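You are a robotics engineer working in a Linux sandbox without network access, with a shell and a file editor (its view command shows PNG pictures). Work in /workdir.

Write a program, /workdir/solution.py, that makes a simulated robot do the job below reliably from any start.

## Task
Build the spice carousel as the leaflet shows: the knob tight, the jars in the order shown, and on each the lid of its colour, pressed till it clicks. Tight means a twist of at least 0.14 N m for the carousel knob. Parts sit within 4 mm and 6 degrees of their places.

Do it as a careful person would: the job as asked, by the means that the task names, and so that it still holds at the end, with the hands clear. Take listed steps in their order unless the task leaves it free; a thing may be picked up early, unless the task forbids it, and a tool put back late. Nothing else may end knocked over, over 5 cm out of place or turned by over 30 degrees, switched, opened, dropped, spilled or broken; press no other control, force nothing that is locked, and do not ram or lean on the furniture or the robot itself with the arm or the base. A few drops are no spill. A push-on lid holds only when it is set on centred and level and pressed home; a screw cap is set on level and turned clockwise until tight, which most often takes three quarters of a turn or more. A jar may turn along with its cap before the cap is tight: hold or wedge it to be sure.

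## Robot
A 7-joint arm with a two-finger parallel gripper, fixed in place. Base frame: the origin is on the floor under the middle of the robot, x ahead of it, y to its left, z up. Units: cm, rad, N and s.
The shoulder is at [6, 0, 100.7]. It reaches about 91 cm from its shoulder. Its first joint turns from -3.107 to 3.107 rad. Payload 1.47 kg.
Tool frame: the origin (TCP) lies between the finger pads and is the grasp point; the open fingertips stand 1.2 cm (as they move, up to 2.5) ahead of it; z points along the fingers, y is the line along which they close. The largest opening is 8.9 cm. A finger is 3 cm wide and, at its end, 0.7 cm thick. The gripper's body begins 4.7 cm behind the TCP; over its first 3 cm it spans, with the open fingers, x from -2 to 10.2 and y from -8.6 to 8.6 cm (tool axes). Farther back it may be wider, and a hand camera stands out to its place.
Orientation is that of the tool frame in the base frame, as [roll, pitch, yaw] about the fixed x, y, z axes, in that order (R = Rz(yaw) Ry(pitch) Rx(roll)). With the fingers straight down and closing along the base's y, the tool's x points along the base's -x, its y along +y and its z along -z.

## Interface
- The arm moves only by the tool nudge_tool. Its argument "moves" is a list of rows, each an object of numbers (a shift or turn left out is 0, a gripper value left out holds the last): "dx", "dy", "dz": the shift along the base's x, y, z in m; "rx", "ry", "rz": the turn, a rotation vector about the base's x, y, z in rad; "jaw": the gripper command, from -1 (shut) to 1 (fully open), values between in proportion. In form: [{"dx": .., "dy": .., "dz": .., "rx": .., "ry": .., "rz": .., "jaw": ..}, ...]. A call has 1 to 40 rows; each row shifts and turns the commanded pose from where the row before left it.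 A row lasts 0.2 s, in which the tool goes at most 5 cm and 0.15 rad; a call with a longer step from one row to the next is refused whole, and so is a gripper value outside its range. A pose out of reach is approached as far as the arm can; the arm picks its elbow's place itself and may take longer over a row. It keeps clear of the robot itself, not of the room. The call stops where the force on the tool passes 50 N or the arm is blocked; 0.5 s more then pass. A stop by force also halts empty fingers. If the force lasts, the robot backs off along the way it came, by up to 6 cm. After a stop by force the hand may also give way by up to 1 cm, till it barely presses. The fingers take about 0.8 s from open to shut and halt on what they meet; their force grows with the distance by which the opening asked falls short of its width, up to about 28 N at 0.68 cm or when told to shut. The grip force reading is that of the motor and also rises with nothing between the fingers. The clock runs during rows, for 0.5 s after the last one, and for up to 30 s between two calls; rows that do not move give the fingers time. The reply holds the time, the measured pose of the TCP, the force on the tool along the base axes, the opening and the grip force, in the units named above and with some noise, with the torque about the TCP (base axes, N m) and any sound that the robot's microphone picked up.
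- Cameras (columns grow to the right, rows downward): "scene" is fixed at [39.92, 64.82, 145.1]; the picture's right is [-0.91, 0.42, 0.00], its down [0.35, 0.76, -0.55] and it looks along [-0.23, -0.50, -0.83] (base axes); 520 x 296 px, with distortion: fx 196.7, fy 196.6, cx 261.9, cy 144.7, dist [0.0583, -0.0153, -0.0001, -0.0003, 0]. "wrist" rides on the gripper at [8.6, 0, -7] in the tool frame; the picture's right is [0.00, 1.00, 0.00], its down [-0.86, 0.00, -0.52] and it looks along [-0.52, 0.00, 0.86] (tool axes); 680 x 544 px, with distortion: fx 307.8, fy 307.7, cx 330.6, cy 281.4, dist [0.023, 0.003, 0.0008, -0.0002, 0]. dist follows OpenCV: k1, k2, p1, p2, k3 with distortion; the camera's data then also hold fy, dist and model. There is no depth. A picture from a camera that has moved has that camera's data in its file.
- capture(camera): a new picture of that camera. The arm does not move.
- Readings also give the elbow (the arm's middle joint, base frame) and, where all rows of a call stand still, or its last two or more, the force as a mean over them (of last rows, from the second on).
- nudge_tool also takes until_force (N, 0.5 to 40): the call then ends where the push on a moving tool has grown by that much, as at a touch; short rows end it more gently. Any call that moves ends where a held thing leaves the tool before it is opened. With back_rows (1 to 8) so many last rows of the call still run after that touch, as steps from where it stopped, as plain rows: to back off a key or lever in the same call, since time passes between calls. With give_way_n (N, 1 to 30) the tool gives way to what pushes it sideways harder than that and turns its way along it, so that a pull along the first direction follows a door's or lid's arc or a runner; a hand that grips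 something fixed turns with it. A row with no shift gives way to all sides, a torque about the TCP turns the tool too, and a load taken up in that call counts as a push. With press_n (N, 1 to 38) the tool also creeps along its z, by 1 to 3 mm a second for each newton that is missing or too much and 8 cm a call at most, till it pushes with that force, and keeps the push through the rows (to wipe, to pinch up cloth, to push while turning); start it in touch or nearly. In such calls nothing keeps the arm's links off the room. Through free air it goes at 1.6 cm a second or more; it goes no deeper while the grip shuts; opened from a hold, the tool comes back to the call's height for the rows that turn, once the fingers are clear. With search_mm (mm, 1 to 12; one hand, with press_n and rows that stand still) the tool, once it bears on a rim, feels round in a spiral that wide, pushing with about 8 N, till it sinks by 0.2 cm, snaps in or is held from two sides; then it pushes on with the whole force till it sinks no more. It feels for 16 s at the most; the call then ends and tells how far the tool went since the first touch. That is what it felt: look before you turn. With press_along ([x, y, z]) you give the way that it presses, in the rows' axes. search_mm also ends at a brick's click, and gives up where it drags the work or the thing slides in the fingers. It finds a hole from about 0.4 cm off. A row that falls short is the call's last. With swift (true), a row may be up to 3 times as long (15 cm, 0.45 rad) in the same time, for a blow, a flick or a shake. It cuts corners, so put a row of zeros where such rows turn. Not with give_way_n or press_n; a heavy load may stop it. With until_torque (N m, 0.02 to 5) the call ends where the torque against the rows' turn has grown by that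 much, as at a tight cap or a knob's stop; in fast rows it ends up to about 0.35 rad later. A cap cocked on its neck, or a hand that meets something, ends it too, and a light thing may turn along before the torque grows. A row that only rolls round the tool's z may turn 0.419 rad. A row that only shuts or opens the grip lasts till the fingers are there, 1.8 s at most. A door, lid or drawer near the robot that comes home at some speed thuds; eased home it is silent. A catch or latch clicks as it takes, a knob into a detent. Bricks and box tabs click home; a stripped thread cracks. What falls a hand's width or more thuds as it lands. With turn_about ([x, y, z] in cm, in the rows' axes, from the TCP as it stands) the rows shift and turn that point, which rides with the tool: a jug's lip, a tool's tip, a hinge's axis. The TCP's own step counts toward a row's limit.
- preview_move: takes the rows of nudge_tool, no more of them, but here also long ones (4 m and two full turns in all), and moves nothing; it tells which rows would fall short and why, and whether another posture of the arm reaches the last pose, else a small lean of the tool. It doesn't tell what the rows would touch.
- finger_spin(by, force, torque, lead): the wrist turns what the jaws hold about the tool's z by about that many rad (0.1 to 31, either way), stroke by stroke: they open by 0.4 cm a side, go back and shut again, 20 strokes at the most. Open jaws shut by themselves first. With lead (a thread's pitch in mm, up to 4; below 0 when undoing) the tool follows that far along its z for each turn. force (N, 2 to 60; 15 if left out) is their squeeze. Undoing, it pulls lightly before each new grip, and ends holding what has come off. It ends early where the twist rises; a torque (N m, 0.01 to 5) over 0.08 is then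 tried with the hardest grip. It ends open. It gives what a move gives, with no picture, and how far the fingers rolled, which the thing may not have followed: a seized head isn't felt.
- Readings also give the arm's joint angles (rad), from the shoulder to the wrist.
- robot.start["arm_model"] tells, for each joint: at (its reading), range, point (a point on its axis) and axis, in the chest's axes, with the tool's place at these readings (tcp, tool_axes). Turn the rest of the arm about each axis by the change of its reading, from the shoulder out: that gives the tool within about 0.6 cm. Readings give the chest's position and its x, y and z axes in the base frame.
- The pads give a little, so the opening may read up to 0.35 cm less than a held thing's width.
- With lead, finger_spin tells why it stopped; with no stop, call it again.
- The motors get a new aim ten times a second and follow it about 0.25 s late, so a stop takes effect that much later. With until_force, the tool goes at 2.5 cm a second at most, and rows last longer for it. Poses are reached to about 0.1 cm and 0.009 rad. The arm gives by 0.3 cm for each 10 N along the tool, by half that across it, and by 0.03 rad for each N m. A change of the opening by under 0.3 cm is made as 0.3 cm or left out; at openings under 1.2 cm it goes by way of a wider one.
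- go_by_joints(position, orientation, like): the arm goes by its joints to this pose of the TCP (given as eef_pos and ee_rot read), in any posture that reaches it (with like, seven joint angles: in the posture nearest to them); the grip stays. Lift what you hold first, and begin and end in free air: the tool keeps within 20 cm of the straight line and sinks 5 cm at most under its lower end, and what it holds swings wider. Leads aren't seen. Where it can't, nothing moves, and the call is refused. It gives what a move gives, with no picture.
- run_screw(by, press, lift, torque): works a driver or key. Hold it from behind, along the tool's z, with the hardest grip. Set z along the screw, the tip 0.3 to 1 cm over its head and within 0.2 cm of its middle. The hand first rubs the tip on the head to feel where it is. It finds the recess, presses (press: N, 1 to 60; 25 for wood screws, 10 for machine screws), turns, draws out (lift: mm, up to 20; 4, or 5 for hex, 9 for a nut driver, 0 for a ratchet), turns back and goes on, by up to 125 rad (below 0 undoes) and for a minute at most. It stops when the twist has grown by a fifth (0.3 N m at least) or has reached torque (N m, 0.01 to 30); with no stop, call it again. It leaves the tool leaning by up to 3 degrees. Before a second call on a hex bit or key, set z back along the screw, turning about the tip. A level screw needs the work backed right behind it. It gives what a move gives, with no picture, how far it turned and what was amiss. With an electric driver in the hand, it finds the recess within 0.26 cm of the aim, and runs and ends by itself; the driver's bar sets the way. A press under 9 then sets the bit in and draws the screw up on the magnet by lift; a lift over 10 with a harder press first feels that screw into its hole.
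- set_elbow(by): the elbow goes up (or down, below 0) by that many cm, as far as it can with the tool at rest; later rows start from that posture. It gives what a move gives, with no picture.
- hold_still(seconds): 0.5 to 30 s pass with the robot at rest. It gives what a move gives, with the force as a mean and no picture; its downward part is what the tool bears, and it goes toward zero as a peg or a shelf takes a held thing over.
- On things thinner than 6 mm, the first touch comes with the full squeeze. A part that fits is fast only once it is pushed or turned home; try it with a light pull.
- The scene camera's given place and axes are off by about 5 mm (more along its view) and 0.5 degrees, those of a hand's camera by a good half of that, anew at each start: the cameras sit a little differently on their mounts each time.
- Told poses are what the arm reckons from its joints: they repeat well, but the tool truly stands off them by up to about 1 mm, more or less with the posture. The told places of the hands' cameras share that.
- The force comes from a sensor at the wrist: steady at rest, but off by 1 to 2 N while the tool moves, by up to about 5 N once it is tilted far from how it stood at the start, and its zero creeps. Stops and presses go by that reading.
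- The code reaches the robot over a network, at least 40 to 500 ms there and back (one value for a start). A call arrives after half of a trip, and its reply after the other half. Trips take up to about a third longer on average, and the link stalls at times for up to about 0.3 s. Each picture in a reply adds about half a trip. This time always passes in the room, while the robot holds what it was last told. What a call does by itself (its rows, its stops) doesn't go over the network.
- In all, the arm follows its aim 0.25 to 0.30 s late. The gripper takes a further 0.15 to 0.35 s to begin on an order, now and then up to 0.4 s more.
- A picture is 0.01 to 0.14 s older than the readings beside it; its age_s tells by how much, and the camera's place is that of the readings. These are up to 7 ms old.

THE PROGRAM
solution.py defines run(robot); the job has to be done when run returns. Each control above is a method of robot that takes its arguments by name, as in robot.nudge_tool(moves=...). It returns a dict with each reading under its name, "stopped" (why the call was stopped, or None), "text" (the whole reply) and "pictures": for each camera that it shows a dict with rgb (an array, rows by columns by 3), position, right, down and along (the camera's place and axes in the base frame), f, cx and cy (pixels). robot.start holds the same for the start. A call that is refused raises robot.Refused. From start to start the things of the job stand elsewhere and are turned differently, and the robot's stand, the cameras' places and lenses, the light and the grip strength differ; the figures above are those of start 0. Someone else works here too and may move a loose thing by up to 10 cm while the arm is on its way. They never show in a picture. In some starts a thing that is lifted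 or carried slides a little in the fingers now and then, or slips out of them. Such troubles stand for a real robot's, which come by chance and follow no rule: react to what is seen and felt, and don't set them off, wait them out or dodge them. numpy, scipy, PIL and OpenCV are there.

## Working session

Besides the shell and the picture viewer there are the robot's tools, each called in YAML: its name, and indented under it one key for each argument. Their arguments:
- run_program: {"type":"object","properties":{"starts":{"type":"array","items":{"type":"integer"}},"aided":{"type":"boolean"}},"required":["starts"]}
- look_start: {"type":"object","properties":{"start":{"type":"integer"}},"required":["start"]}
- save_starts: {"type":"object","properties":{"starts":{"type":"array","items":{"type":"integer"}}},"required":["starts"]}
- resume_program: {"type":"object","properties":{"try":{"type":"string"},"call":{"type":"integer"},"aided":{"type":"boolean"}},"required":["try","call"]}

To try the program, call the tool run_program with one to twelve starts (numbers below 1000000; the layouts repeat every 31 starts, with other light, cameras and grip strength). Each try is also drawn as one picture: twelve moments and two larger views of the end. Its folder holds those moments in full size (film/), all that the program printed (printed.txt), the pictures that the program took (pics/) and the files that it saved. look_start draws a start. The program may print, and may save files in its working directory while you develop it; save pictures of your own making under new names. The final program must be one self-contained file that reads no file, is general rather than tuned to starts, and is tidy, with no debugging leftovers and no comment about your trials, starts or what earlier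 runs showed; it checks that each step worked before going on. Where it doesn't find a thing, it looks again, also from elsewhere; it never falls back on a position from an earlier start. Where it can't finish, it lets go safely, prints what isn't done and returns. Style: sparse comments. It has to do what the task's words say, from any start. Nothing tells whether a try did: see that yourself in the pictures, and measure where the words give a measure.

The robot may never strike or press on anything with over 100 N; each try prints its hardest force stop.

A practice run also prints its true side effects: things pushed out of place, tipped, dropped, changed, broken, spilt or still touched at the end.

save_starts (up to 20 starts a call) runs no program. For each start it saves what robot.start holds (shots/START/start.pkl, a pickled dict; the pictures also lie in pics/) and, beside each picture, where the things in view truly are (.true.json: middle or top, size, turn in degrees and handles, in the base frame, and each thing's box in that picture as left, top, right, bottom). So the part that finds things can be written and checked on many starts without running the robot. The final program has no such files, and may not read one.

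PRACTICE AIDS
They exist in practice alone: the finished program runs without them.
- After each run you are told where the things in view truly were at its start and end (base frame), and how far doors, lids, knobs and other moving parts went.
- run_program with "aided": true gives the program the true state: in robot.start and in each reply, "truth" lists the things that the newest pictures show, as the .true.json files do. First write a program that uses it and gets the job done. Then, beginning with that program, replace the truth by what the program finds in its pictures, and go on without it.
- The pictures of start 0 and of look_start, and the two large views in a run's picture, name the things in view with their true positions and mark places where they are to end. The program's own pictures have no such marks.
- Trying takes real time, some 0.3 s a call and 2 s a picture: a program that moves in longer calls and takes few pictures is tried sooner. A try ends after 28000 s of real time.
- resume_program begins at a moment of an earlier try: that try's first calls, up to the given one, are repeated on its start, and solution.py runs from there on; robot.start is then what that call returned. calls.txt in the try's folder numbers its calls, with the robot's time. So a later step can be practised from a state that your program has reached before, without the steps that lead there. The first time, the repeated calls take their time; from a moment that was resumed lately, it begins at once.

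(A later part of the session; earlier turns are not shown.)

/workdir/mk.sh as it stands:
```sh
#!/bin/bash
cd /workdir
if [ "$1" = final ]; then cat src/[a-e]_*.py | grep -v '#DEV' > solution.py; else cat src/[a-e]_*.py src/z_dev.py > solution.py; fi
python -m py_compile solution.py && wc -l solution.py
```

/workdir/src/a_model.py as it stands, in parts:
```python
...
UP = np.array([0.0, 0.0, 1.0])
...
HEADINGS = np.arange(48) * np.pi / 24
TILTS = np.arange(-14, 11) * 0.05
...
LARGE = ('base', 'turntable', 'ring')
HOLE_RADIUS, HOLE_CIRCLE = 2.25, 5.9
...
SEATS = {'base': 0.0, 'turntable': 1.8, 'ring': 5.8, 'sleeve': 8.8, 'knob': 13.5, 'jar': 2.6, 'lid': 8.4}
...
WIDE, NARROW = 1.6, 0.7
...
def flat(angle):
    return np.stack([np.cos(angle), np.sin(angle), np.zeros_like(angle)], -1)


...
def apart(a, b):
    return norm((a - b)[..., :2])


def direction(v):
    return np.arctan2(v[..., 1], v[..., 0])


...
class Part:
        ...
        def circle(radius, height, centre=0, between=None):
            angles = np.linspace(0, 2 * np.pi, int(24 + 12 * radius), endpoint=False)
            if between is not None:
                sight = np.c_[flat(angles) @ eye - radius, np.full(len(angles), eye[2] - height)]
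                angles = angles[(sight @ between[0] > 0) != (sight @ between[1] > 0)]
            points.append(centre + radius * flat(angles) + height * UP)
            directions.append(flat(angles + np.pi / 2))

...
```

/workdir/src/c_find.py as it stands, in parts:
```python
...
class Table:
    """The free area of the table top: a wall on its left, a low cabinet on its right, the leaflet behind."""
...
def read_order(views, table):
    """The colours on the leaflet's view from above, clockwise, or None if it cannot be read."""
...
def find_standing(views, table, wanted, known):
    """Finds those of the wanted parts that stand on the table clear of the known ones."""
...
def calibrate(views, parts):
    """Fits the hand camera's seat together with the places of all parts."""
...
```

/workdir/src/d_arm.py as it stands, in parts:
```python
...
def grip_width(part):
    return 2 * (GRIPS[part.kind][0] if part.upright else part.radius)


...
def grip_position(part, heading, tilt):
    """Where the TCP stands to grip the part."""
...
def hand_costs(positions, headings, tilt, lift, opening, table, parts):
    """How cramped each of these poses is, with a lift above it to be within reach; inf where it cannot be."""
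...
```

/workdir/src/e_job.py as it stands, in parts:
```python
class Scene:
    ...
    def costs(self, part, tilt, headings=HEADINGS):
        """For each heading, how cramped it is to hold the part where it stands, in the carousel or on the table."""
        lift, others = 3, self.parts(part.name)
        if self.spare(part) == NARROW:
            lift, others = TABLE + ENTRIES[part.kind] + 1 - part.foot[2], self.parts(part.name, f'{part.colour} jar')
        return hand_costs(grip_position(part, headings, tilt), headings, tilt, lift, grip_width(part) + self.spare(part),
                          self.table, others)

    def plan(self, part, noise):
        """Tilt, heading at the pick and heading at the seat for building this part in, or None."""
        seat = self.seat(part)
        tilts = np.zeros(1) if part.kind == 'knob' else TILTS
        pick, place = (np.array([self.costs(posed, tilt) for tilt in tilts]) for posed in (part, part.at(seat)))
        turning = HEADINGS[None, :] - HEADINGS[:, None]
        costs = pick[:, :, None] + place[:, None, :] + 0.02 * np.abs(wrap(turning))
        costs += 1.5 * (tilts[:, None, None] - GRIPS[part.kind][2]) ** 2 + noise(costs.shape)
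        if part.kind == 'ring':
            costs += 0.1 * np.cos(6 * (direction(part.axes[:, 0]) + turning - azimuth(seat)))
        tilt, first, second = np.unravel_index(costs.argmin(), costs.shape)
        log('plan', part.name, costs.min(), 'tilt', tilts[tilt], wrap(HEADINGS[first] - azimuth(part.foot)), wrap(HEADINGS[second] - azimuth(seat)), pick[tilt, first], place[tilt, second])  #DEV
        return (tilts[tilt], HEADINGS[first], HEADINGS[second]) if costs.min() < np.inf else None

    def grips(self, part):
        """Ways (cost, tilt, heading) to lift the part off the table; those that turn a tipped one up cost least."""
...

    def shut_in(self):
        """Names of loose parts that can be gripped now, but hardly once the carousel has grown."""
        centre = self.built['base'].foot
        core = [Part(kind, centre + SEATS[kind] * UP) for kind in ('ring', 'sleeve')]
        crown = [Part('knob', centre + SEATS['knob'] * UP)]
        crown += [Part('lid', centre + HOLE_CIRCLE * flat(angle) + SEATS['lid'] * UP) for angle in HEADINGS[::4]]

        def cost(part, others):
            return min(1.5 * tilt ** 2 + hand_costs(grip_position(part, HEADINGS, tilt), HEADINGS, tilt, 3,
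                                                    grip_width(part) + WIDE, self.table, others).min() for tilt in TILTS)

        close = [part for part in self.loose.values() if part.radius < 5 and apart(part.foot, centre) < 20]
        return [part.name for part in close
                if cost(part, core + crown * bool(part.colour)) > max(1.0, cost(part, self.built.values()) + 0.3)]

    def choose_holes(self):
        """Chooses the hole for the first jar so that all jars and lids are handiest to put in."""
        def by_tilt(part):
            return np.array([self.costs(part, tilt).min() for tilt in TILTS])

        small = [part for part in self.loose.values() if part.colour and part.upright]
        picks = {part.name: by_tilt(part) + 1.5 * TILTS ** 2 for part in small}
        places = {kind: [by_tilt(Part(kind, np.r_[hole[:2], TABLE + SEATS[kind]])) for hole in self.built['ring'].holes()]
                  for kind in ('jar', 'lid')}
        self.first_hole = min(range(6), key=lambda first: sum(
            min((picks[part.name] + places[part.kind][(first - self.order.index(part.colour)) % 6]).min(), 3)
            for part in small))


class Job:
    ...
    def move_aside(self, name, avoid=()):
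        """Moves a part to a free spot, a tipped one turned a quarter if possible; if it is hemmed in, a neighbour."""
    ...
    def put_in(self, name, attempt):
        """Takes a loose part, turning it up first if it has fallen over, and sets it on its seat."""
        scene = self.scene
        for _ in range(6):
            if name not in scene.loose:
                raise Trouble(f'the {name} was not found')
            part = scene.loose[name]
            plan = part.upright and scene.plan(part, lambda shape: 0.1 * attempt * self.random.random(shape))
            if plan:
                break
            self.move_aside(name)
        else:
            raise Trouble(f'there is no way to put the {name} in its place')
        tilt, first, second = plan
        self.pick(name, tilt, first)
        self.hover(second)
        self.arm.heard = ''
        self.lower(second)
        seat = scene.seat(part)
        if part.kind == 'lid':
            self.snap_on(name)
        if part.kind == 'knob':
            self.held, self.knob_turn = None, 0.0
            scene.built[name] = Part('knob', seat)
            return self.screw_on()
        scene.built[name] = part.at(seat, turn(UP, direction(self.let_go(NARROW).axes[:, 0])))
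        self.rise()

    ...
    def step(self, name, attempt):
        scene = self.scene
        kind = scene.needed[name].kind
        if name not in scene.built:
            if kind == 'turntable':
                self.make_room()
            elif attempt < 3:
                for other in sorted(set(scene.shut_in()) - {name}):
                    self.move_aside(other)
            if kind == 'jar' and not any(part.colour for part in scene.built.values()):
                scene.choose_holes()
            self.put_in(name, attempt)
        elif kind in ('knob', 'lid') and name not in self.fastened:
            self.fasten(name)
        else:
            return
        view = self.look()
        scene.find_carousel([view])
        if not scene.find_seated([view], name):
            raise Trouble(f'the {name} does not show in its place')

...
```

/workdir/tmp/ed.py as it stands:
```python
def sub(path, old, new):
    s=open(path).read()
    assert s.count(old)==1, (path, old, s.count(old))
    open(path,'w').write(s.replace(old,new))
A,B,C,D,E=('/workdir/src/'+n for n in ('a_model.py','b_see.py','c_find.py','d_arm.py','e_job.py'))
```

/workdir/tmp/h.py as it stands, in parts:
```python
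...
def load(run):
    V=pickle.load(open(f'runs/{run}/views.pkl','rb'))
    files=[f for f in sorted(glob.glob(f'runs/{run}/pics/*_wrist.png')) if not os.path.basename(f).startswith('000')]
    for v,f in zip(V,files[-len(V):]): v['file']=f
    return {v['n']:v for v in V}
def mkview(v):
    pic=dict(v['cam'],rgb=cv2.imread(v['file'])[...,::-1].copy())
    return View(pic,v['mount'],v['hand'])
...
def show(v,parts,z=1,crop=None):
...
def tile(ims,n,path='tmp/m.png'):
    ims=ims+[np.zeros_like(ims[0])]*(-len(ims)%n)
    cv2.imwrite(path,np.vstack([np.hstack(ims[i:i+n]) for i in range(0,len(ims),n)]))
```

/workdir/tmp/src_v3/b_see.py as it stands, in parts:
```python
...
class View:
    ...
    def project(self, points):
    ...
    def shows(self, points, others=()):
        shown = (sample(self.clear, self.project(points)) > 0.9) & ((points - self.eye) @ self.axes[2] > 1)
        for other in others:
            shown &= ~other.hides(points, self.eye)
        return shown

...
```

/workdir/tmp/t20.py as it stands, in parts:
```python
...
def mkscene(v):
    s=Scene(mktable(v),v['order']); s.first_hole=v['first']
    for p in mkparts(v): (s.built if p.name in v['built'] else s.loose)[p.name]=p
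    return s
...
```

```bash
cd /workdir && cat > tmp/e3.py <<'EOF'
from ed import *
s=open(E).read()
i=s.index('    def shut_in(self):'); j=s.index('    def choose_holes(self):')
s=s[:i]+'''    def shut_in(self, part):
        """Whether this loose part will be hard to grip once the carousel has grown."""
        centre = self.built['base'].foot
        if part.radius > 5 or apart(part.foot, centre) > 20:
            return False
        stack = [Part(kind, centre + SEATS[kind] * UP) for kind in ('ring', 'sleeve')]
        if part.colour:
            stack += [Part('lid', centre + HOLE_CIRCLE * flat(angle) + SEATS['lid'] * UP) for angle in HEADINGS[::4]]
            stack += [Part('knob', centre + SEATS['knob'] * UP)]
        opening = grip_width(part) + WIDE
        return all(hand_costs(grip_position(part, HEADINGS, tilt), HEADINGS, tilt, 3, opening, self.table, stack).min()
                   > 1 - 1.5 * tilt ** 2 for tilt in sorted(TILTS, key=abs))

'''+s[j:]
open(E,'w').write(s)
sub(E, """                for other in sorted(set(scene.shut_in()) - {name}):
                    self.move_aside(other)
""", """                for other in list(scene.loose):
                    if other != name and scene.shut_in(scene.loose[other]):
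                        self.move_aside(other)
""")
sub(E, """    def plan(self, part, noise):
        \"\"\"Tilt, heading at the pick and heading at the seat for building this part in, or None.\"\"\"""", """    def plan(self, part, noise, limit):
        \"\"\"Tilt, heading at the pick and heading at the seat for building this part in; None if too cramped.\"\"\"""")
sub(E, "if costs.min() < np.inf else None\n\n    def grips", "if costs.min() < limit else None\n\n    def grips")
sub(E, """        for _ in range(6):
            if name not in scene.loose:""", """        for moves in range(6):
            if name not in scene.loose:""")
sub(E, """            plan = part.upright and scene.plan(part, lambda shape: 0.1 * attempt * self.random.random(shape))
""", """            limit = np.inf if moves or attempt > 1 else 1.5
            plan = part.upright and scene.plan(part, lambda shape: 0.1 * attempt * self.random.random(shape), limit)
""")
EOF
cd tmp && python e3.py && cd .. && ./mk.sh && cat > tmp/t24.py <<'EOF'
exec(open('tmp/t20.py').read().split("if __name__")[0])
for run in ('024_start50','019_start22','023_start29','023_start5'):
    V=load(run); v=[v for v in V.values() if v['table'] and 'turntable' in v['built']][0]; s=mkscene(v)
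    t=time.time(); print(run,[n for n,p in s.loose.items() if s.shut_in(p)],time.time()-t)
EOF
python tmp/t24.py
```

```text
1745 solution.py
024_start50 ['green lid'] 0.3279557228088379
019_start22 ['green lid'] 0.1687297821044922
023_start29 [] 0.1266484260559082
023_start5 [] 0.16709613800048828
```

run_program:
  starts: [50,51,59,61,62,53,60,63,81,82]

```text
start 50: the program ran to its end; ended at 743 s after 281 calls; force stops 0; side effects: none; picture: runs/025_start50/film.png
truly, at the start (base frame, cm): carousel base middle [39.2, 57.2, 81.3], turned -42.0 degrees; bamboo turntable middle [21.8, 82.5, 76.0], turned 132.0 degrees; bamboo jar ring middle [58.1, 46.8, 75.5], turned 147.0 degrees; steel sleeve middle [24.2, 51.8, 76.3], turned -101.0 degrees; red spice jar middle [34.3, 75.9, 77.5], turned 36.0 degrees; yellow spice jar middle [28.4, 67.0, 77.5], turned 158.0 degrees; green spice jar middle [10.8, 67.8, 77.5], turned -119.0 degrees; orange spice jar middle [21.6, 62.7, 77.5], turned -110.0 degrees; blue spice jar middle [14.1, 49.2, 77.5], turned -40.0 degrees; black spice jar middle [2.9, 70.3, 77.5], turned -63.0 degrees; carousel knob middle [30.6, 45.5, 75.6], turned -89.0 degrees; red jar lid middle [30.4, 35.2, 74.8], turned -54.0 degrees; yellow jar lid middle [48.9, 30.4, 74.8], turned 103.0 degrees; green jar lid middle [49.2, 65.6, 74.8], turned -172.0 degrees; orange jar lid middle [37.1, 41.4, 74.8], turned -52.0 degrees; blue jar lid middle [37.1, 26.6, 74.8], turned -4.0 degrees
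truly, at the end (base frame, cm): bamboo turntable middle [39.3, 57.2, 77.8], turned 132.0 degrees; bamboo jar ring middle [39.3, 57.2, 81.3], turned 157.0 degrees; steel sleeve middle [39.3, 57.2, 85.1], turned -100.0 degrees; red spice jar middle [40.0, 51.4, 80.1], turned 39.0 degrees; yellow spice jar middle [44.8, 55.0, 80.1], turned 160.0 degrees; green spice jar middle [44.0, 60.7, 80.1], turned -126.0 degrees; orange spice jar middle [38.6, 63.1, 80.1], turned -110.0 degrees; blue spice jar middle [33.9, 59.6, 80.1], turned -37.0 degrees; black spice jar middle [34.5, 53.8, 80.1], turned 155.0 degrees; carousel knob middle [39.2, 57.2, 89.1], turned -80.0 degrees; red jar lid middle [40.0, 51.4, 83.3], turned -51.0 degrees; yellow jar lid middle [44.8, 55.0, 83.3], turned -37.0 degrees; green jar lid middle [44.0, 60.7, 83.3], turned -104.0 degrees; orange jar lid middle [38.6, 63.1, 83.3], turned -14.0 degrees; blue jar lid middle [33.9, 59.6, 83.3], turned 20.0 degrees; black jar lid middle [34.5, 53.8, 83.3], turned 86.0 degrees
done; 16; real; 396; cpu; 60

start 51: the program ran to its end; ended at 857 s after 341 calls; force stops 0; side effects: none; picture: runs/025_start51/film.png
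truly, at the start (base frame, cm): carousel base middle [75.9, 6.2, 81.3], turned 170.0 degrees; bamboo turntable middle [73.0, 27.7, 76.0], turned -98.0 degrees; bamboo jar ring middle [76.5, -13.8, 75.5], turned -83.0 degrees; steel sleeve middle [57.7, -5.7, 76.3], turned -40.0 degrees; red spice jar middle [49.9, 20.7, 77.5], turned -152.0 degrees; yellow spice jar middle [47.9, 13.5, 77.5], turned 20.0 degrees; green spice jar middle [43.1, 35.6, 77.5], turned 82.0 degrees; orange spice jar middle [58.0, 19.3, 77.5], turned -156.0 degrees; blue spice jar middle [57.9, 31.2, 77.5], turned -100.0 degrees; black spice jar middle [50.2, 36.4, 77.5], turned 164.0 degrees; carousel knob middle [55.2, 9.7, 75.6], turned 3.0 degrees; red jar lid middle [51.6, -8.2, 74.8], turned -69.0 degrees; yellow jar lid middle [77.6, -29.8, 74.8], turned -119.0 degrees; green jar lid middle [63.4, 5.3, 74.8], turned -81.0 degrees; orange jar lid middle [53.3, 0.3, 74.8], turned 0.0 degrees; blue jar lid middle [57.7, -16.5, 74.8], turned 148.0 degrees
truly, at the end (base frame, cm): bamboo turntable middle [73.1, 10.6, 77.8], turned -97.0 degrees; bamboo jar ring middle [73.2, 10.6, 81.3], turned -82.0 degrees; steel sleeve middle [73.2, 10.6, 85.1], turned -38.0 degrees; red spice jar middle [67.7, 12.9, 80.1], turned -142.0 degrees; yellow spice jar middle [68.7, 6.9, 80.1], turned 20.0 degrees; green spice jar middle [74.2, 4.7, 80.1], turned 38.0 degrees; orange spice jar middle [78.7, 8.4, 80.1], turned -157.0 degrees; blue spice jar middle [77.9, 14.3, 80.1], turned -102.0 degrees; black spice jar middle [72.5, 16.4, 80.1], turned -53.0 degrees; carousel knob middle [73.1, 10.5, 89.1], turned 5.0 degrees; red jar lid middle [67.7, 12.9, 83.3], turned -92.0 degrees; yellow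 jar lid middle [68.7, 6.9, 83.3], turned 15.0 degrees; green jar lid middle [74.2, 4.7, 83.3], turned 10.0 degrees; orange jar lid middle [78.7, 8.4, 83.3], turned 1.0 degrees; blue jar lid middle [77.9, 14.3, 83.3], turned 149.0 degrees; black jar lid middle [72.5, 16.4, 83.3], turned 4.0 degrees
done; 16; real; 507; cpu; 100; 35 TROUBLE turntable the carousel is not where it was; 125 TROUBLE red jar the red jar left the fingers; 200 TROUBLE green jar the green jar left the fingers

start 59: the program ran to its end; ended at 752 s after 282 calls; force stops 0; side effects: none; picture: runs/025_start59/film.png
truly, at the start (base frame, cm): carousel base middle [45.0, 57.2, 81.3], turned -143.0 degrees; bamboo turntable middle [31.2, 75.4, 76.0], turned -18.0 degrees; bamboo jar ring middle [63.9, 40.9, 75.5], turned 41.0 degrees; steel sleeve middle [45.9, 21.4, 76.3], turned 102.0 degrees; red spice jar middle [23.9, 59.8, 77.5], turned -138.0 degrees; yellow spice jar middle [37.0, 45.5, 77.5], turned -116.0 degrees; green spice jar middle [26.2, 45.9, 77.5], turned 131.0 degrees; orange spice jar middle [59.1, 60.1, 77.5], turned -124.0 degrees; blue spice jar middle [18.3, 54.9, 77.5], turned 73.0 degrees; black spice jar middle [13.2, 62.3, 77.5], turned 165.0 degrees; carousel knob middle [29.1, 54.1, 75.6], turned -91.0 degrees; red jar lid middle [35.7, 35.0, 74.8], turned 91.0 degrees; yellow jar lid middle [61.1, 24.2, 74.8], turned -41.0 degrees; green jar lid middle [45.6, 37.1, 74.8], turned -75.0 degrees; orange jar lid middle [41.3, 29.3, 74.8], turned -4.0 degrees; blue jar lid middle [54.3, 19.2, 74.8], turned -15.0 degrees
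truly, at the end (base frame, cm): bamboo turntable middle [47.8, 50.8, 77.8], turned -27.0 degrees; bamboo jar ring middle [47.8, 50.8, 81.3], turned 80.0 degrees; steel sleeve middle [47.8, 50.8, 85.1], turned 104.0 degrees; red spice jar middle [48.7, 56.7, 80.1], turned -142.0 degrees; yellow spice jar middle [43.3, 54.6, 80.1], turned -173.0 degrees; green spice jar middle [42.3, 48.9, 80.1], turned 123.0 degrees; orange spice jar middle [46.8, 44.9, 80.1], turned -122.0 degrees; blue spice jar middle [52.4, 47.1, 80.1], turned 72.0 degrees; black spice jar middle [53.4, 52.9, 80.1], turned 157.0 degrees; carousel knob middle [47.8, 50.7, 89.1], turned -95.0 degrees; red jar lid middle [48.7, 56.7, 83.3], turned 87.0 degrees; yellow jar lid middle [43.3, 54.6, 83.3], turned -52.0 degrees; green jar lid middle [42.3, 48.9, 83.3], turned -173.0 degrees; orange jar lid middle [46.8, 44.9, 83.3], turned -26.0 degrees; blue jar lid middle [52.4, 47.1, 83.3], turned -180.0 degrees; black jar lid middle [53.4, 52.9, 83.3], turned -135.0 degrees
done; 16; real; 423; cpu; 68; 14 TROUBLE turntable the carousel is not where it was

start 61: the program ran to its end; ended at 38 s after 20 calls; force stops 0; side effects: none; picture: runs/025_start61/film.png
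truly, at the start (base frame, cm): carousel base middle [42.2, 54.7, 81.3], turned 34.0 degrees; bamboo turntable middle [34.0, 78.7, 76.0], turned 143.0 degrees; bamboo jar ring middle [62.7, 39.1, 75.5], turned -28.0 degrees; steel sleeve middle [10.6, 68.0, 76.3], turned 122.0 degrees; red spice jar middle [29.2, 63.1, 77.5], turned -64.0 degrees; yellow spice jar middle [17.5, 45.1, 77.5], turned 11.0 degrees; green spice jar middle [18.5, 64.2, 77.5], turned -28.0 degrees; orange spice jar middle [22.3, 56.2, 77.5], turned 42.0 degrees; blue spice jar middle [28.4, 48.4, 77.5], turned 54.0 degrees; black spice jar middle [14.2, 53.5, 77.5], turned 16.0 degrees; carousel knob middle [33.6, 35.2, 75.6], turned -55.0 degrees; red jar lid middle [41.9, 31.4, 74.8], turned 78.0 degrees; yellow jar lid middle [57.3, 22.6, 74.8], turned 43.0 degrees; green jar lid middle [48.6, 65.4, 74.8], turned -38.0 degrees; orange jar lid middle [24.9, 41.4, 74.8], turned 125.0 degrees; blue jar lid middle [50.7, 12.9, 74.8], turned 93.0 degrees
truly, at the end (base frame, cm): carousel base middle [42.2, 54.7, 81.3], turned 34.0 degrees; bamboo turntable middle [34.0, 78.7, 76.0], turned 143.0 degrees; bamboo jar ring middle [62.7, 39.1, 75.5], turned -28.0 degrees; steel sleeve middle [10.6, 68.0, 76.3], turned 122.0 degrees; red spice jar middle [29.2, 63.1, 77.5], turned -64.0 degrees; yellow spice jar middle [17.5, 45.1, 77.5], turned 11.0 degrees; green spice jar middle [18.5, 64.2, 77.5], turned -28.0 degrees; orange spice jar middle [22.3, 56.2, 77.5], turned 42.0 degrees; blue spice jar middle [28.4, 48.4, 77.5], turned 54.0 degrees; black spice jar middle [14.2, 53.5, 77.5], turned 16.0 degrees; carousel knob middle [33.6, 35.2, 75.6], turned -55.0 degrees; red jar lid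 middle [41.9, 31.4, 74.8], turned 78.0 degrees; yellow jar lid middle [57.3, 22.6, 74.8], turned 43.0 degrees; green jar lid middle [48.6, 65.4, 74.8], turned -38.0 degrees; orange jar lid middle [24.9, 41.4, 74.8], turned 125.0 degrees; blue jar lid middle [50.7, 12.9, 74.8], turned 93.0 degrees
Stopped because the large parts or the leaflet were not found. Not done: everything.
done; 0; real; 75; cpu; 15

start 62: the program ran to its end; ended at 812 s after 268 calls; force stops 0; side effects: none; picture: runs/025_start62/film.png
truly, at the start (base frame, cm): carousel base middle [47.0, 48.5, 81.3], turned 135.0 degrees; bamboo turntable middle [28.4, 67.9, 76.0], turned 24.0 degrees; bamboo jar ring middle [62.0, 35.6, 75.5], turned 36.0 degrees; steel sleeve middle [38.0, 39.9, 76.3], turned -135.0 degrees; red spice jar middle [28.1, 40.8, 77.5], turned -70.0 degrees; yellow spice jar middle [22.1, 36.8, 77.5], turned -59.0 degrees; green spice jar middle [7.1, 58.4, 77.5], turned 14.0 degrees; orange spice jar middle [24.4, 47.8, 77.5], turned 75.0 degrees; blue spice jar middle [12.7, 47.0, 77.5], turned -118.0 degrees; black spice jar middle [17.0, 53.4, 77.5], turned -32.0 degrees; carousel knob middle [40.5, 22.4, 75.6], turned -33.0 degrees; red jar lid middle [48.8, 24.9, 74.8], turned -13.0 degrees; yellow jar lid middle [55.7, 18.3, 74.8], turned 4.0 degrees; green jar lid middle [35.5, 34.1, 74.8], turned 69.0 degrees; orange jar lid middle [32.8, 24.0, 74.8], turned 0.0 degrees; blue jar lid middle [45.4, 11.5, 74.8], turned -23.0 degrees
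truly, at the end (base frame, cm): bamboo turntable middle [46.9, 48.6, 77.8], turned 17.0 degrees; bamboo jar ring middle [47.0, 48.6, 81.3], turned 20.0 degrees; steel sleeve middle [47.0, 48.6, 85.1], turned -121.0 degrees; red spice jar middle [45.9, 42.8, 80.1], turned -68.0 degrees; yellow spice jar middle [51.6, 44.9, 80.1], turned -92.0 degrees; green spice jar middle [52.6, 50.6, 80.1], turned 14.0 degrees; orange spice jar middle [48.1, 54.4, 80.1], turned 75.0 degrees; blue spice jar middle [42.5, 52.5, 80.1], turned -105.0 degrees; black spice jar middle [41.4, 46.6, 80.1], turned -68.0 degrees; carousel knob middle [47.0, 48.5, 89.1], turned -25.0 degrees; red jar lid middle [45.9, 42.8, 83.3], turned -14.0 degrees; yellow jar lid middle [51.6, 44.9, 83.3], turned -140.0 degrees; green jar lid middle [52.6, 50.6, 83.3], turned 69.0 degrees; orange jar lid middle [48.1, 54.4, 83.3], turned -1.0 degrees; blue jar lid middle [42.5, 52.5, 83.3], turned -20.0 degrees; black jar lid middle [41.4, 46.6, 83.3], turned 65.0 degrees
done; 16; real; 452; cpu; 62

start 53: the program ran to its end; ended at 886 s after 318 calls; force stops 0; side effects: none; picture: runs/025_start53/film.png
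truly, at the start (base frame, cm): carousel base middle [42.6, 59.5, 81.3], turned -48.0 degrees; bamboo turntable middle [27.3, 81.5, 76.0], turned -89.0 degrees; bamboo jar ring middle [59.3, 45.1, 75.5], turned -42.0 degrees; steel sleeve middle [15.9, 53.4, 76.3], turned 26.0 degrees; red spice jar middle [26.8, 52.3, 77.5], turned -79.0 degrees; yellow spice jar middle [29.8, 45.3, 77.5], turned -130.0 degrees; green spice jar middle [3.4, 65.2, 77.5], turned -105.0 degrees; orange spice jar middle [23.3, 58.8, 77.5], turned -47.0 degrees; blue spice jar middle [21.1, 47.0, 77.5], turned -171.0 degrees; black spice jar middle [14.6, 71.0, 77.5], turned -44.0 degrees; carousel knob middle [40.7, 41.5, 75.6], turned -98.0 degrees; red jar lid middle [35.2, 50.5, 74.8], turned -108.0 degrees; yellow jar lid middle [52.7, 31.5, 74.8], turned -116.0 degrees; green jar lid middle [56.3, 65.5, 74.8], turned 156.0 degrees; orange jar lid middle [32.9, 35.1, 74.8], turned -109.0 degrees; blue jar lid middle [62.0, 28.9, 74.8], turned -130.0 degrees
truly, at the end (base frame, cm): bamboo turntable middle [41.9, 57.9, 77.8], turned -89.0 degrees; bamboo jar ring middle [42.0, 58.0, 81.3], turned -34.0 degrees; steel sleeve middle [42.0, 58.0, 85.1], turned 31.0 degrees; red spice jar middle [42.5, 63.9, 80.1], turned -72.0 degrees; yellow spice jar middle [37.2, 61.3, 80.1], turned -122.0 degrees; green spice jar middle [36.8, 55.5, 80.1], turned 113.0 degrees; orange spice jar middle [41.7, 52.1, 80.1], turned -68.0 degrees; blue spice jar middle [47.0, 54.7, 80.1], turned -170.0 degrees; black spice jar middle [47.4, 60.6, 80.1], turned -75.0 degrees; carousel knob middle [41.9, 58.0, 89.1], turned -91.0 degrees; red jar lid middle [42.5, 63.9, 83.3], turned -19.0 degrees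; yellow jar lid middle [37.2, 61.3, 83.3], turned -85.0 degrees; green jar lid middle [36.8, 55.5, 83.3], turned 170.0 degrees; orange jar lid middle [41.7, 52.1, 83.3], turned -138.0 degrees; blue jar lid middle [47.0, 54.7, 83.3], turned 38.0 degrees; black jar lid middle [47.4, 60.6, 83.3], turned -122.0 degrees
done; 16; real; 451; cpu; 66; 42 TROUBLE turntable the turntable is not between the fingers

start 60: the program ran to its end; ended at 780 s after 281 calls; force stops 0; side effects: none; picture: runs/025_start60/film.png
truly, at the start (base frame, cm): carousel base middle [47.5, 53.7, 81.3], turned -43.0 degrees; bamboo turntable middle [38.1, 70.9, 76.0], turned -39.0 degrees; bamboo jar ring middle [64.4, 42.2, 75.5], turned -34.0 degrees; steel sleeve middle [35.5, 34.4, 76.3], turned -135.0 degrees; red spice jar middle [21.4, 63.9, 77.5], turned 116.0 degrees; yellow spice jar middle [28.5, 48.6, 77.5], turned -18.0 degrees; green spice jar middle [10.4, 65.8, 77.5], turned -129.0 degrees; orange spice jar middle [25.4, 40.4, 77.5], turned -74.0 degrees; blue spice jar middle [14.1, 56.6, 77.5], turned 180.0 degrees; black spice jar middle [24.0, 77.4, 77.5], turned -44.0 degrees; carousel knob middle [59.5, 59.0, 75.6], turned -100.0 degrees; red jar lid middle [36.8, 42.1, 74.8], turned 121.0 degrees; yellow jar lid middle [40.7, 29.2, 74.8], turned 78.0 degrees; green jar lid middle [44.7, 40.0, 74.8], turned 26.0 degrees; orange jar lid middle [49.6, 24.7, 74.8], turned -9.0 degrees; blue jar lid middle [61.2, 22.8, 74.8], turned -126.0 degrees
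truly, at the end (base frame, cm): bamboo turntable middle [47.5, 53.8, 77.8], turned -39.0 degrees; bamboo jar ring middle [47.6, 53.8, 81.3], turned -23.0 degrees; steel sleeve middle [47.5, 53.8, 85.1], turned -133.0 degrees; red spice jar middle [52.1, 57.3, 80.1], turned 113.0 degrees; yellow spice jar middle [46.9, 59.5, 80.1], turned -18.0 degrees; green spice jar middle [42.2, 56.1, 80.1], turned 35.0 degrees; orange spice jar middle [42.9, 50.2, 80.1], turned -72.0 degrees; blue spice jar middle [48.3, 48.0, 80.1], turned -180.0 degrees; black spice jar middle [53.1, 51.6, 80.1], turned 2.0 degrees; carousel knob middle [47.5, 53.7, 89.1], turned -160.0 degrees; red jar lid middle [52.1, 57.3, 83.3], turned 150.0 degrees; yellow jar lid middle [46.9, 59.5, 83.3], turned 77.0 degrees; green jar lid middle [42.2, 56.1, 83.3], turned -117.0 degrees; orange jar lid middle [42.9, 50.2, 83.3], turned -8.0 degrees; blue jar lid middle [48.3, 48.0, 83.3], turned -4.0 degrees; black jar lid middle [53.1, 51.6, 83.3], turned -101.0 degrees
done; 16; real; 423; cpu; 60

start 63: the program ran to its end; ended at 811 s after 295 calls; force stops 0; side effects: none; picture: runs/025_start63/film.png
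truly, at the start (base frame, cm): carousel base middle [28.9, 51.8, 81.3], turned -27.0 degrees; bamboo turntable middle [20.8, 72.0, 76.0], turned -47.0 degrees; bamboo jar ring middle [49.5, 41.4, 75.5], turned 41.0 degrees; steel sleeve middle [14.5, 48.6, 76.3], turned 48.0 degrees; red spice jar middle [9.8, 81.6, 77.5], turned -159.0 degrees; yellow spice jar middle [19.5, 34.4, 77.5], turned 174.0 degrees; green spice jar middle [0.9, 47.5, 77.5], turned 160.0 degrees; orange spice jar middle [14.5, 56.7, 77.5], turned 142.0 degrees; blue spice jar middle [5.8, 67.4, 77.5], turned 155.0 degrees; black spice jar middle [0.9, 61.5, 77.5], turned 20.0 degrees; carousel knob middle [21.3, 24.9, 75.6], turned 3.0 degrees; red jar lid middle [30.0, 20.8, 74.8], turned -78.0 degrees; yellow jar lid middle [44.9, 25.7, 74.8], turned -29.0 degrees; green jar lid middle [31.7, 37.0, 74.8], turned 136.0 degrees; orange jar lid middle [27.3, 29.7, 74.8], turned 88.0 degrees; blue jar lid middle [39.7, 17.7, 74.8], turned 60.0 degrees
truly, at the end (base frame, cm): bamboo turntable middle [28.8, 51.6, 77.8], turned -29.0 degrees; bamboo jar ring middle [28.8, 51.7, 81.3], turned 14.0 degrees; steel sleeve middle [28.8, 51.7, 85.1], turned 48.0 degrees; red spice jar middle [27.1, 45.9, 80.1], turned 179.0 degrees; yellow spice jar middle [32.9, 47.5, 80.1], turned 140.0 degrees; green spice jar middle [34.6, 53.1, 80.1], turned 132.0 degrees; orange spice jar middle [30.4, 57.3, 80.1], turned 142.0 degrees; blue spice jar middle [24.7, 56.1, 80.1], turned -172.0 degrees; black spice jar middle [23.1, 50.4, 80.1], turned 102.0 degrees; carousel knob middle [28.7, 51.6, 89.1], turned 12.0 degrees; red jar lid middle [27.1, 45.9, 83.3], turned -115.0 degrees; yellow jar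 lid middle [32.9, 47.5, 83.3], turned -150.0 degrees; green jar lid middle [34.6, 53.1, 83.3], turned -178.0 degrees; orange jar lid middle [30.4, 57.3, 83.3], turned 88.0 degrees; blue jar lid middle [24.7, 56.1, 83.3], turned 58.0 degrees; black jar lid middle [23.1, 50.4, 83.3], turned 15.0 degrees
done; 16; real; 468; cpu; 80; 167 TROUBLE yellow jar the yellow jar is not where it was

start 81: the program ran to its end; ended at 209 s after 76 calls; force stops 0; side effects: none; picture: runs/025_start81/film.png
truly, at the start (base frame, cm): carousel base middle [39.2, 57.2, 81.3], turned -42.0 degrees; bamboo turntable middle [21.8, 82.5, 76.0], turned 132.0 degrees; bamboo jar ring middle [58.1, 46.8, 75.5], turned 147.0 degrees; steel sleeve middle [24.2, 51.8, 76.3], turned -101.0 degrees; red spice jar middle [34.3, 75.9, 77.5], turned 36.0 degrees; yellow spice jar middle [28.4, 67.0, 77.5], turned 158.0 degrees; green spice jar middle [10.8, 67.8, 77.5], turned -119.0 degrees; orange spice jar middle [21.6, 62.7, 77.5], turned -110.0 degrees; blue spice jar middle [14.1, 49.2, 77.5], turned -40.0 degrees; black spice jar middle [2.9, 70.3, 77.5], turned -63.0 degrees; carousel knob middle [30.6, 45.5, 75.6], turned -89.0 degrees; red jar lid middle [30.4, 35.2, 74.8], turned -54.0 degrees; yellow jar lid middle [48.9, 30.4, 74.8], turned 103.0 degrees; green jar lid middle [49.2, 65.6, 74.8], turned -172.0 degrees; orange jar lid middle [37.1, 41.4, 74.8], turned -52.0 degrees; blue jar lid middle [37.1, 26.6, 74.8], turned -4.0 degrees
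truly, at the end (base frame, cm): carousel base middle [39.2, 57.2, 81.3], turned -42.0 degrees; bamboo turntable middle [25.7, 88.5, 76.0], turned 132.0 degrees; bamboo jar ring middle [58.1, 46.8, 75.5], turned 147.0 degrees; steel sleeve middle [24.2, 51.8, 76.3], turned -101.0 degrees; red spice jar middle [34.3, 75.9, 77.5], turned 36.0 degrees; yellow spice jar middle [28.4, 67.0, 77.5], turned 158.0 degrees; green spice jar middle [10.8, 67.8, 77.5], turned -119.0 degrees; orange spice jar middle [21.6, 62.7, 77.5], turned -110.0 degrees; blue spice jar middle [14.1, 49.2, 77.5], turned -40.0 degrees; black spice jar middle [2.9, 70.3, 77.5], turned -63.0 degrees; carousel knob middle [30.6, 45.5, 75.6], turned -89.0 degrees; red jar lid middle [30.4, 35.2, 74.8], turned -54.0 degrees; yellow jar lid middle [48.9, 30.4, 74.8], turned 103.0 degrees; green jar lid middle [49.2, 65.6, 74.8], turned -172.0 degrees; orange jar lid middle [37.1, 41.4, 74.8], turned -52.0 degrees; blue jar lid middle [37.1, 26.6, 74.8], turned -4.0 degrees
Stopped because there is no way to move the turntable. Not done: turntable, ring, sleeve, knob, black jar, blue jar, orange jar, green jar, yellow jar, red jar, black lid, blue lid, orange lid, green lid, yellow lid, red lid.
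done; 0; real; 171; cpu; 60; 15 TROUBLE turntable the turntable is not where it was; 24 TROUBLE turntable there is no way to move the turntable; 32 TROUBLE turntable there is no way to move the turntable; 41 TROUBLE turntable there is no way to move the turntable; 49 TROUBLE turntable there is no way to move the turntable; 58 TROUBLE turntable there is no way to move the turntable; 66 TROUBLE turntable there is no way to move the turntable; 75 TROUBLE turntable there is no way to move the turntable

start 82: the program ran to its end; ended at 849 s after 295 calls; force stops 0; side effects: none; picture: runs/025_start82/film.png
truly, at the start (base frame, cm): carousel base middle [75.9, 6.2, 81.3], turned 170.0 degrees; bamboo turntable middle [73.0, 27.7, 76.0], turned -98.0 degrees; bamboo jar ring middle [76.5, -13.8, 75.5], turned -83.0 degrees; steel sleeve middle [57.7, -5.7, 76.3], turned -40.0 degrees; red spice jar middle [49.9, 20.7, 77.5], turned -152.0 degrees; yellow spice jar middle [47.9, 13.5, 77.5], turned 20.0 degrees; green spice jar middle [43.1, 35.6, 77.5], turned 82.0 degrees; orange spice jar middle [58.0, 19.3, 77.5], turned -156.0 degrees; blue spice jar middle [57.9, 31.2, 77.5], turned -100.0 degrees; black spice jar middle [50.2, 36.4, 77.5], turned 164.0 degrees; carousel knob middle [55.2, 9.7, 75.6], turned 3.0 degrees; red jar lid middle [51.6, -8.2, 74.8], turned -69.0 degrees; yellow jar lid middle [77.6, -29.8, 74.8], turned -119.0 degrees; green jar lid middle [63.4, 5.3, 74.8], turned -81.0 degrees; orange jar lid middle [53.3, 0.3, 74.8], turned 0.0 degrees; blue jar lid middle [57.7, -16.5, 74.8], turned 148.0 degrees
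truly, at the end (base frame, cm): bamboo turntable middle [73.8, 5.5, 77.8], turned -98.0 degrees; bamboo jar ring middle [74.0, 5.6, 81.3], turned -80.0 degrees; steel sleeve middle [73.9, 5.6, 85.1], turned -37.0 degrees; red spice jar middle [69.4, 2.0, 80.1], turned -153.0 degrees; yellow spice jar middle [75.0, -0.1, 80.1], turned 15.0 degrees; green spice jar middle [79.5, 3.4, 80.1], turned 22.0 degrees; orange spice jar middle [78.6, 9.3, 80.1], turned -151.0 degrees; blue spice jar middle [73.1, 11.5, 80.1], turned -78.0 degrees; black spice jar middle [68.5, 7.7, 80.1], turned 7.0 degrees; carousel knob middle [73.9, 5.6, 89.1], turned 7.0 degrees; red jar lid middle [69.4, 2.0, 83.3], turned -71.0 degrees; yellow jar lid middle [75.0, -0.1, 83.3], turned 23.0 degrees; green jar lid middle [79.5, 3.4, 83.3], turned -63.0 degrees; orange jar lid middle [78.6, 9.3, 83.3], turned 2.0 degrees; blue jar lid middle [73.1, 11.5, 83.3], turned -175.0 degrees; black jar lid middle [68.5, 7.7, 83.3], turned -30.0 degrees
done; 16; real; 464; cpu; 58
```

```bash
cd /workdir && cat > tmp/t25.py <<'EOF'
exec(open('tmp/h.py').read())
V=load(sys.argv[1]); print(list(V)); ns=list(V)[-8:]
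views=[mkview(V[n]) for n in ns]
middle=np.array([float(a) for a in sys.argv[2:4]]+[74.])
for vs in (views[:4],views):
    T=Table(vs,middle); print({k:v for k,v in vars(T).items() if k!='axes'},direction(T.axes[:,0]))
    large=find_standing(vs,T,[Part(k,UP) for k in LARGE],[]); print([(p.name,p.foot) for p in large])
    if len(large)==3:
        calibrate(vs,large); T=Table(vs,middle); print({k:v for k,v in vars(T).items() if k!='axes'},direction(T.axes[:,0])); print(read_order(vs,T))
ims=[]
for v in views[:4]:
    im=show(v,large)
    for side in (T.left,T.right):
        pts=T.origin+np.c_[np.linspace(T.front,T.back+18,60),np.full(60,side),np.zeros(60)]@T.axes.T
        for u in v.project(pts[v.shows(pts)]): cv2.circle(im,tuple(np.round(u).astype(int)),1,(0,255,0),-1)
    for a in (T.front,T.back):
        pts=T.origin+np.c_[np.full(60,a),np.linspace(T.sheet-21,T.sheet+21,60),np.zeros(60)]@T.axes.T
        for u in v.project(pts[v.shows(pts)]): cv2.circle(im,tuple(np.round(u).astype(int)),1,(0,0,255),-1)
    ims.append(im)
tile(ims,2)
EOF
python tmp/t25.py 025_start61 48.4 58.9; cat runs/025_start61/log.txt | cut -c1-120 | head -30
```

```text
[3, 5, 7, 9, 11, 13, 15, 17, 19]
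{'origin': array([48.4, 58.9, 74. ]), 'slack': 0.0, 'left': np.float64(37.2), 'right': np.float64(-37.800000000000004), 'front': np.float64(-36.0), 'back': np.float64(12.200000000000001), 'sheet': np.float64(2.0)} 0.7868627312585238
[('ring', array([62.48, 39.23, 74.  ])), ('turntable', array([33.7 , 78.16, 74.  ])), ('base', array([42.02, 54.72, 74.  ]))]
{'origin': array([48.4, 58.9, 74. ]), 'slack': 0.0, 'left': np.float64(37.2), 'right': np.float64(-38.0), 'front': np.float64(-36.0), 'back': np.float64(12.600000000000001), 'sheet': np.float64(8.0)} 0.7788627312585238
None
{'origin': array([48.4, 58.9, 74. ]), 'slack': 0.0, 'left': np.float64(37.2), 'right': np.float64(-38.0), 'front': np.float64(-36.0), 'back': np.float64(12.4), 'sheet': np.float64(1.4000000000000001)} 0.7788627312585238
[('ring', array([62.7 , 38.82, 74.  ])), ('turntable', array([34.22, 78.7 , 74.  ])), ('base', array([42.27, 54.63, 74.  ]))]
{'origin': array([48.4, 58.9, 74. ]), 'slack': 0.0, 'left': np.float64(37.2), 'right': np.float64(-38.0), 'front': np.float64(-36.0), 'back': np.float64(12.4), 'sheet': np.float64(1.4000000000000001)} 0.7788627312585238
None
0   . 0.00 [32.58 39.38 99.51] e 0 F [0. 0. 0.] w 8.88 q [ 0.97  0.    0.    1.96  0.    1.18 -2.17] 
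1   . 1.90 [ 29.39  32.37 113.95] e [-0.06 -0.04 -0.05] F [-0.1  0.1 -0.4] w 8.88 q [ 0.94 -0.24  0.    1.8   0.    1.58
2   . 3.80 [ 29.46  32.42 114.01] e [0.01 0.01 0.01] F [-0.3 -0.1 -0.4] w 8.88 q [ 0.87 -0.24  0.06  1.79  0.02  1.58 -1
4   . 7.30 [ 31.07  39.52 118.99] e [ 0.   -0.03 -0.01] F [ 0.   0.1 -0.1] w 8.88 q [ 0.93  0.06  0.08  1.32 -0.    1.76
6   . 10.30 [ 31.62  45.62 112.02] e [-0.   -0.02  0.02] F [-0.1 -0.2  0.2] w 8.88 q [ 0.94  0.17  0.05  1.4   0.14  1.5
8   . 14.20 [ 40.04  47.02 116.08] e [0.04 0.03 0.08] F [-0.4 -0.2  0.1] w 8.88 q [ 1.06  0.2  -0.14  1.32  0.03  1.38 -
10   . 18.00 [ 41.45  38.61 112.02] e [0.11 0.   0.02] F [ 0.1  0.2 -0.4] w 8.88 q [ 1.11  0.18 -0.24  1.4  -0.11  1.56 
12   . 26.10 [ 36.37  36.13 114.04] e [0.04 0.   0.04] F [0.2 0.2 0.1] w 8.88 q [ 1.12  0.01 -0.26  1.53  0.01  1.6   2.
14   . 30.40 [ 42.51  43.29 106.04] e [ 0.15 -0.05  0.04] F [0.4 0.4 0.9] w 8.88 q [ 1.08  0.25 -0.22  1.49 -0.01  1.33 
16   . 34.00 [ 35.82  48.11 105.98] e [ 0.03  0.02 -0.02] F [0.3 0.1 0.2] w 8.88 q [ 0.99  0.24  0.    1.5   0.06  1.33 
18   . 37.60 [ 30.43  41.82 107.88] e [-0.06 -0.04 -0.12] F [ 0.3 -0.2 -0.1] w 8.88 q [ 0.92 -0.    0.14  1.73 -0.04  1.
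```

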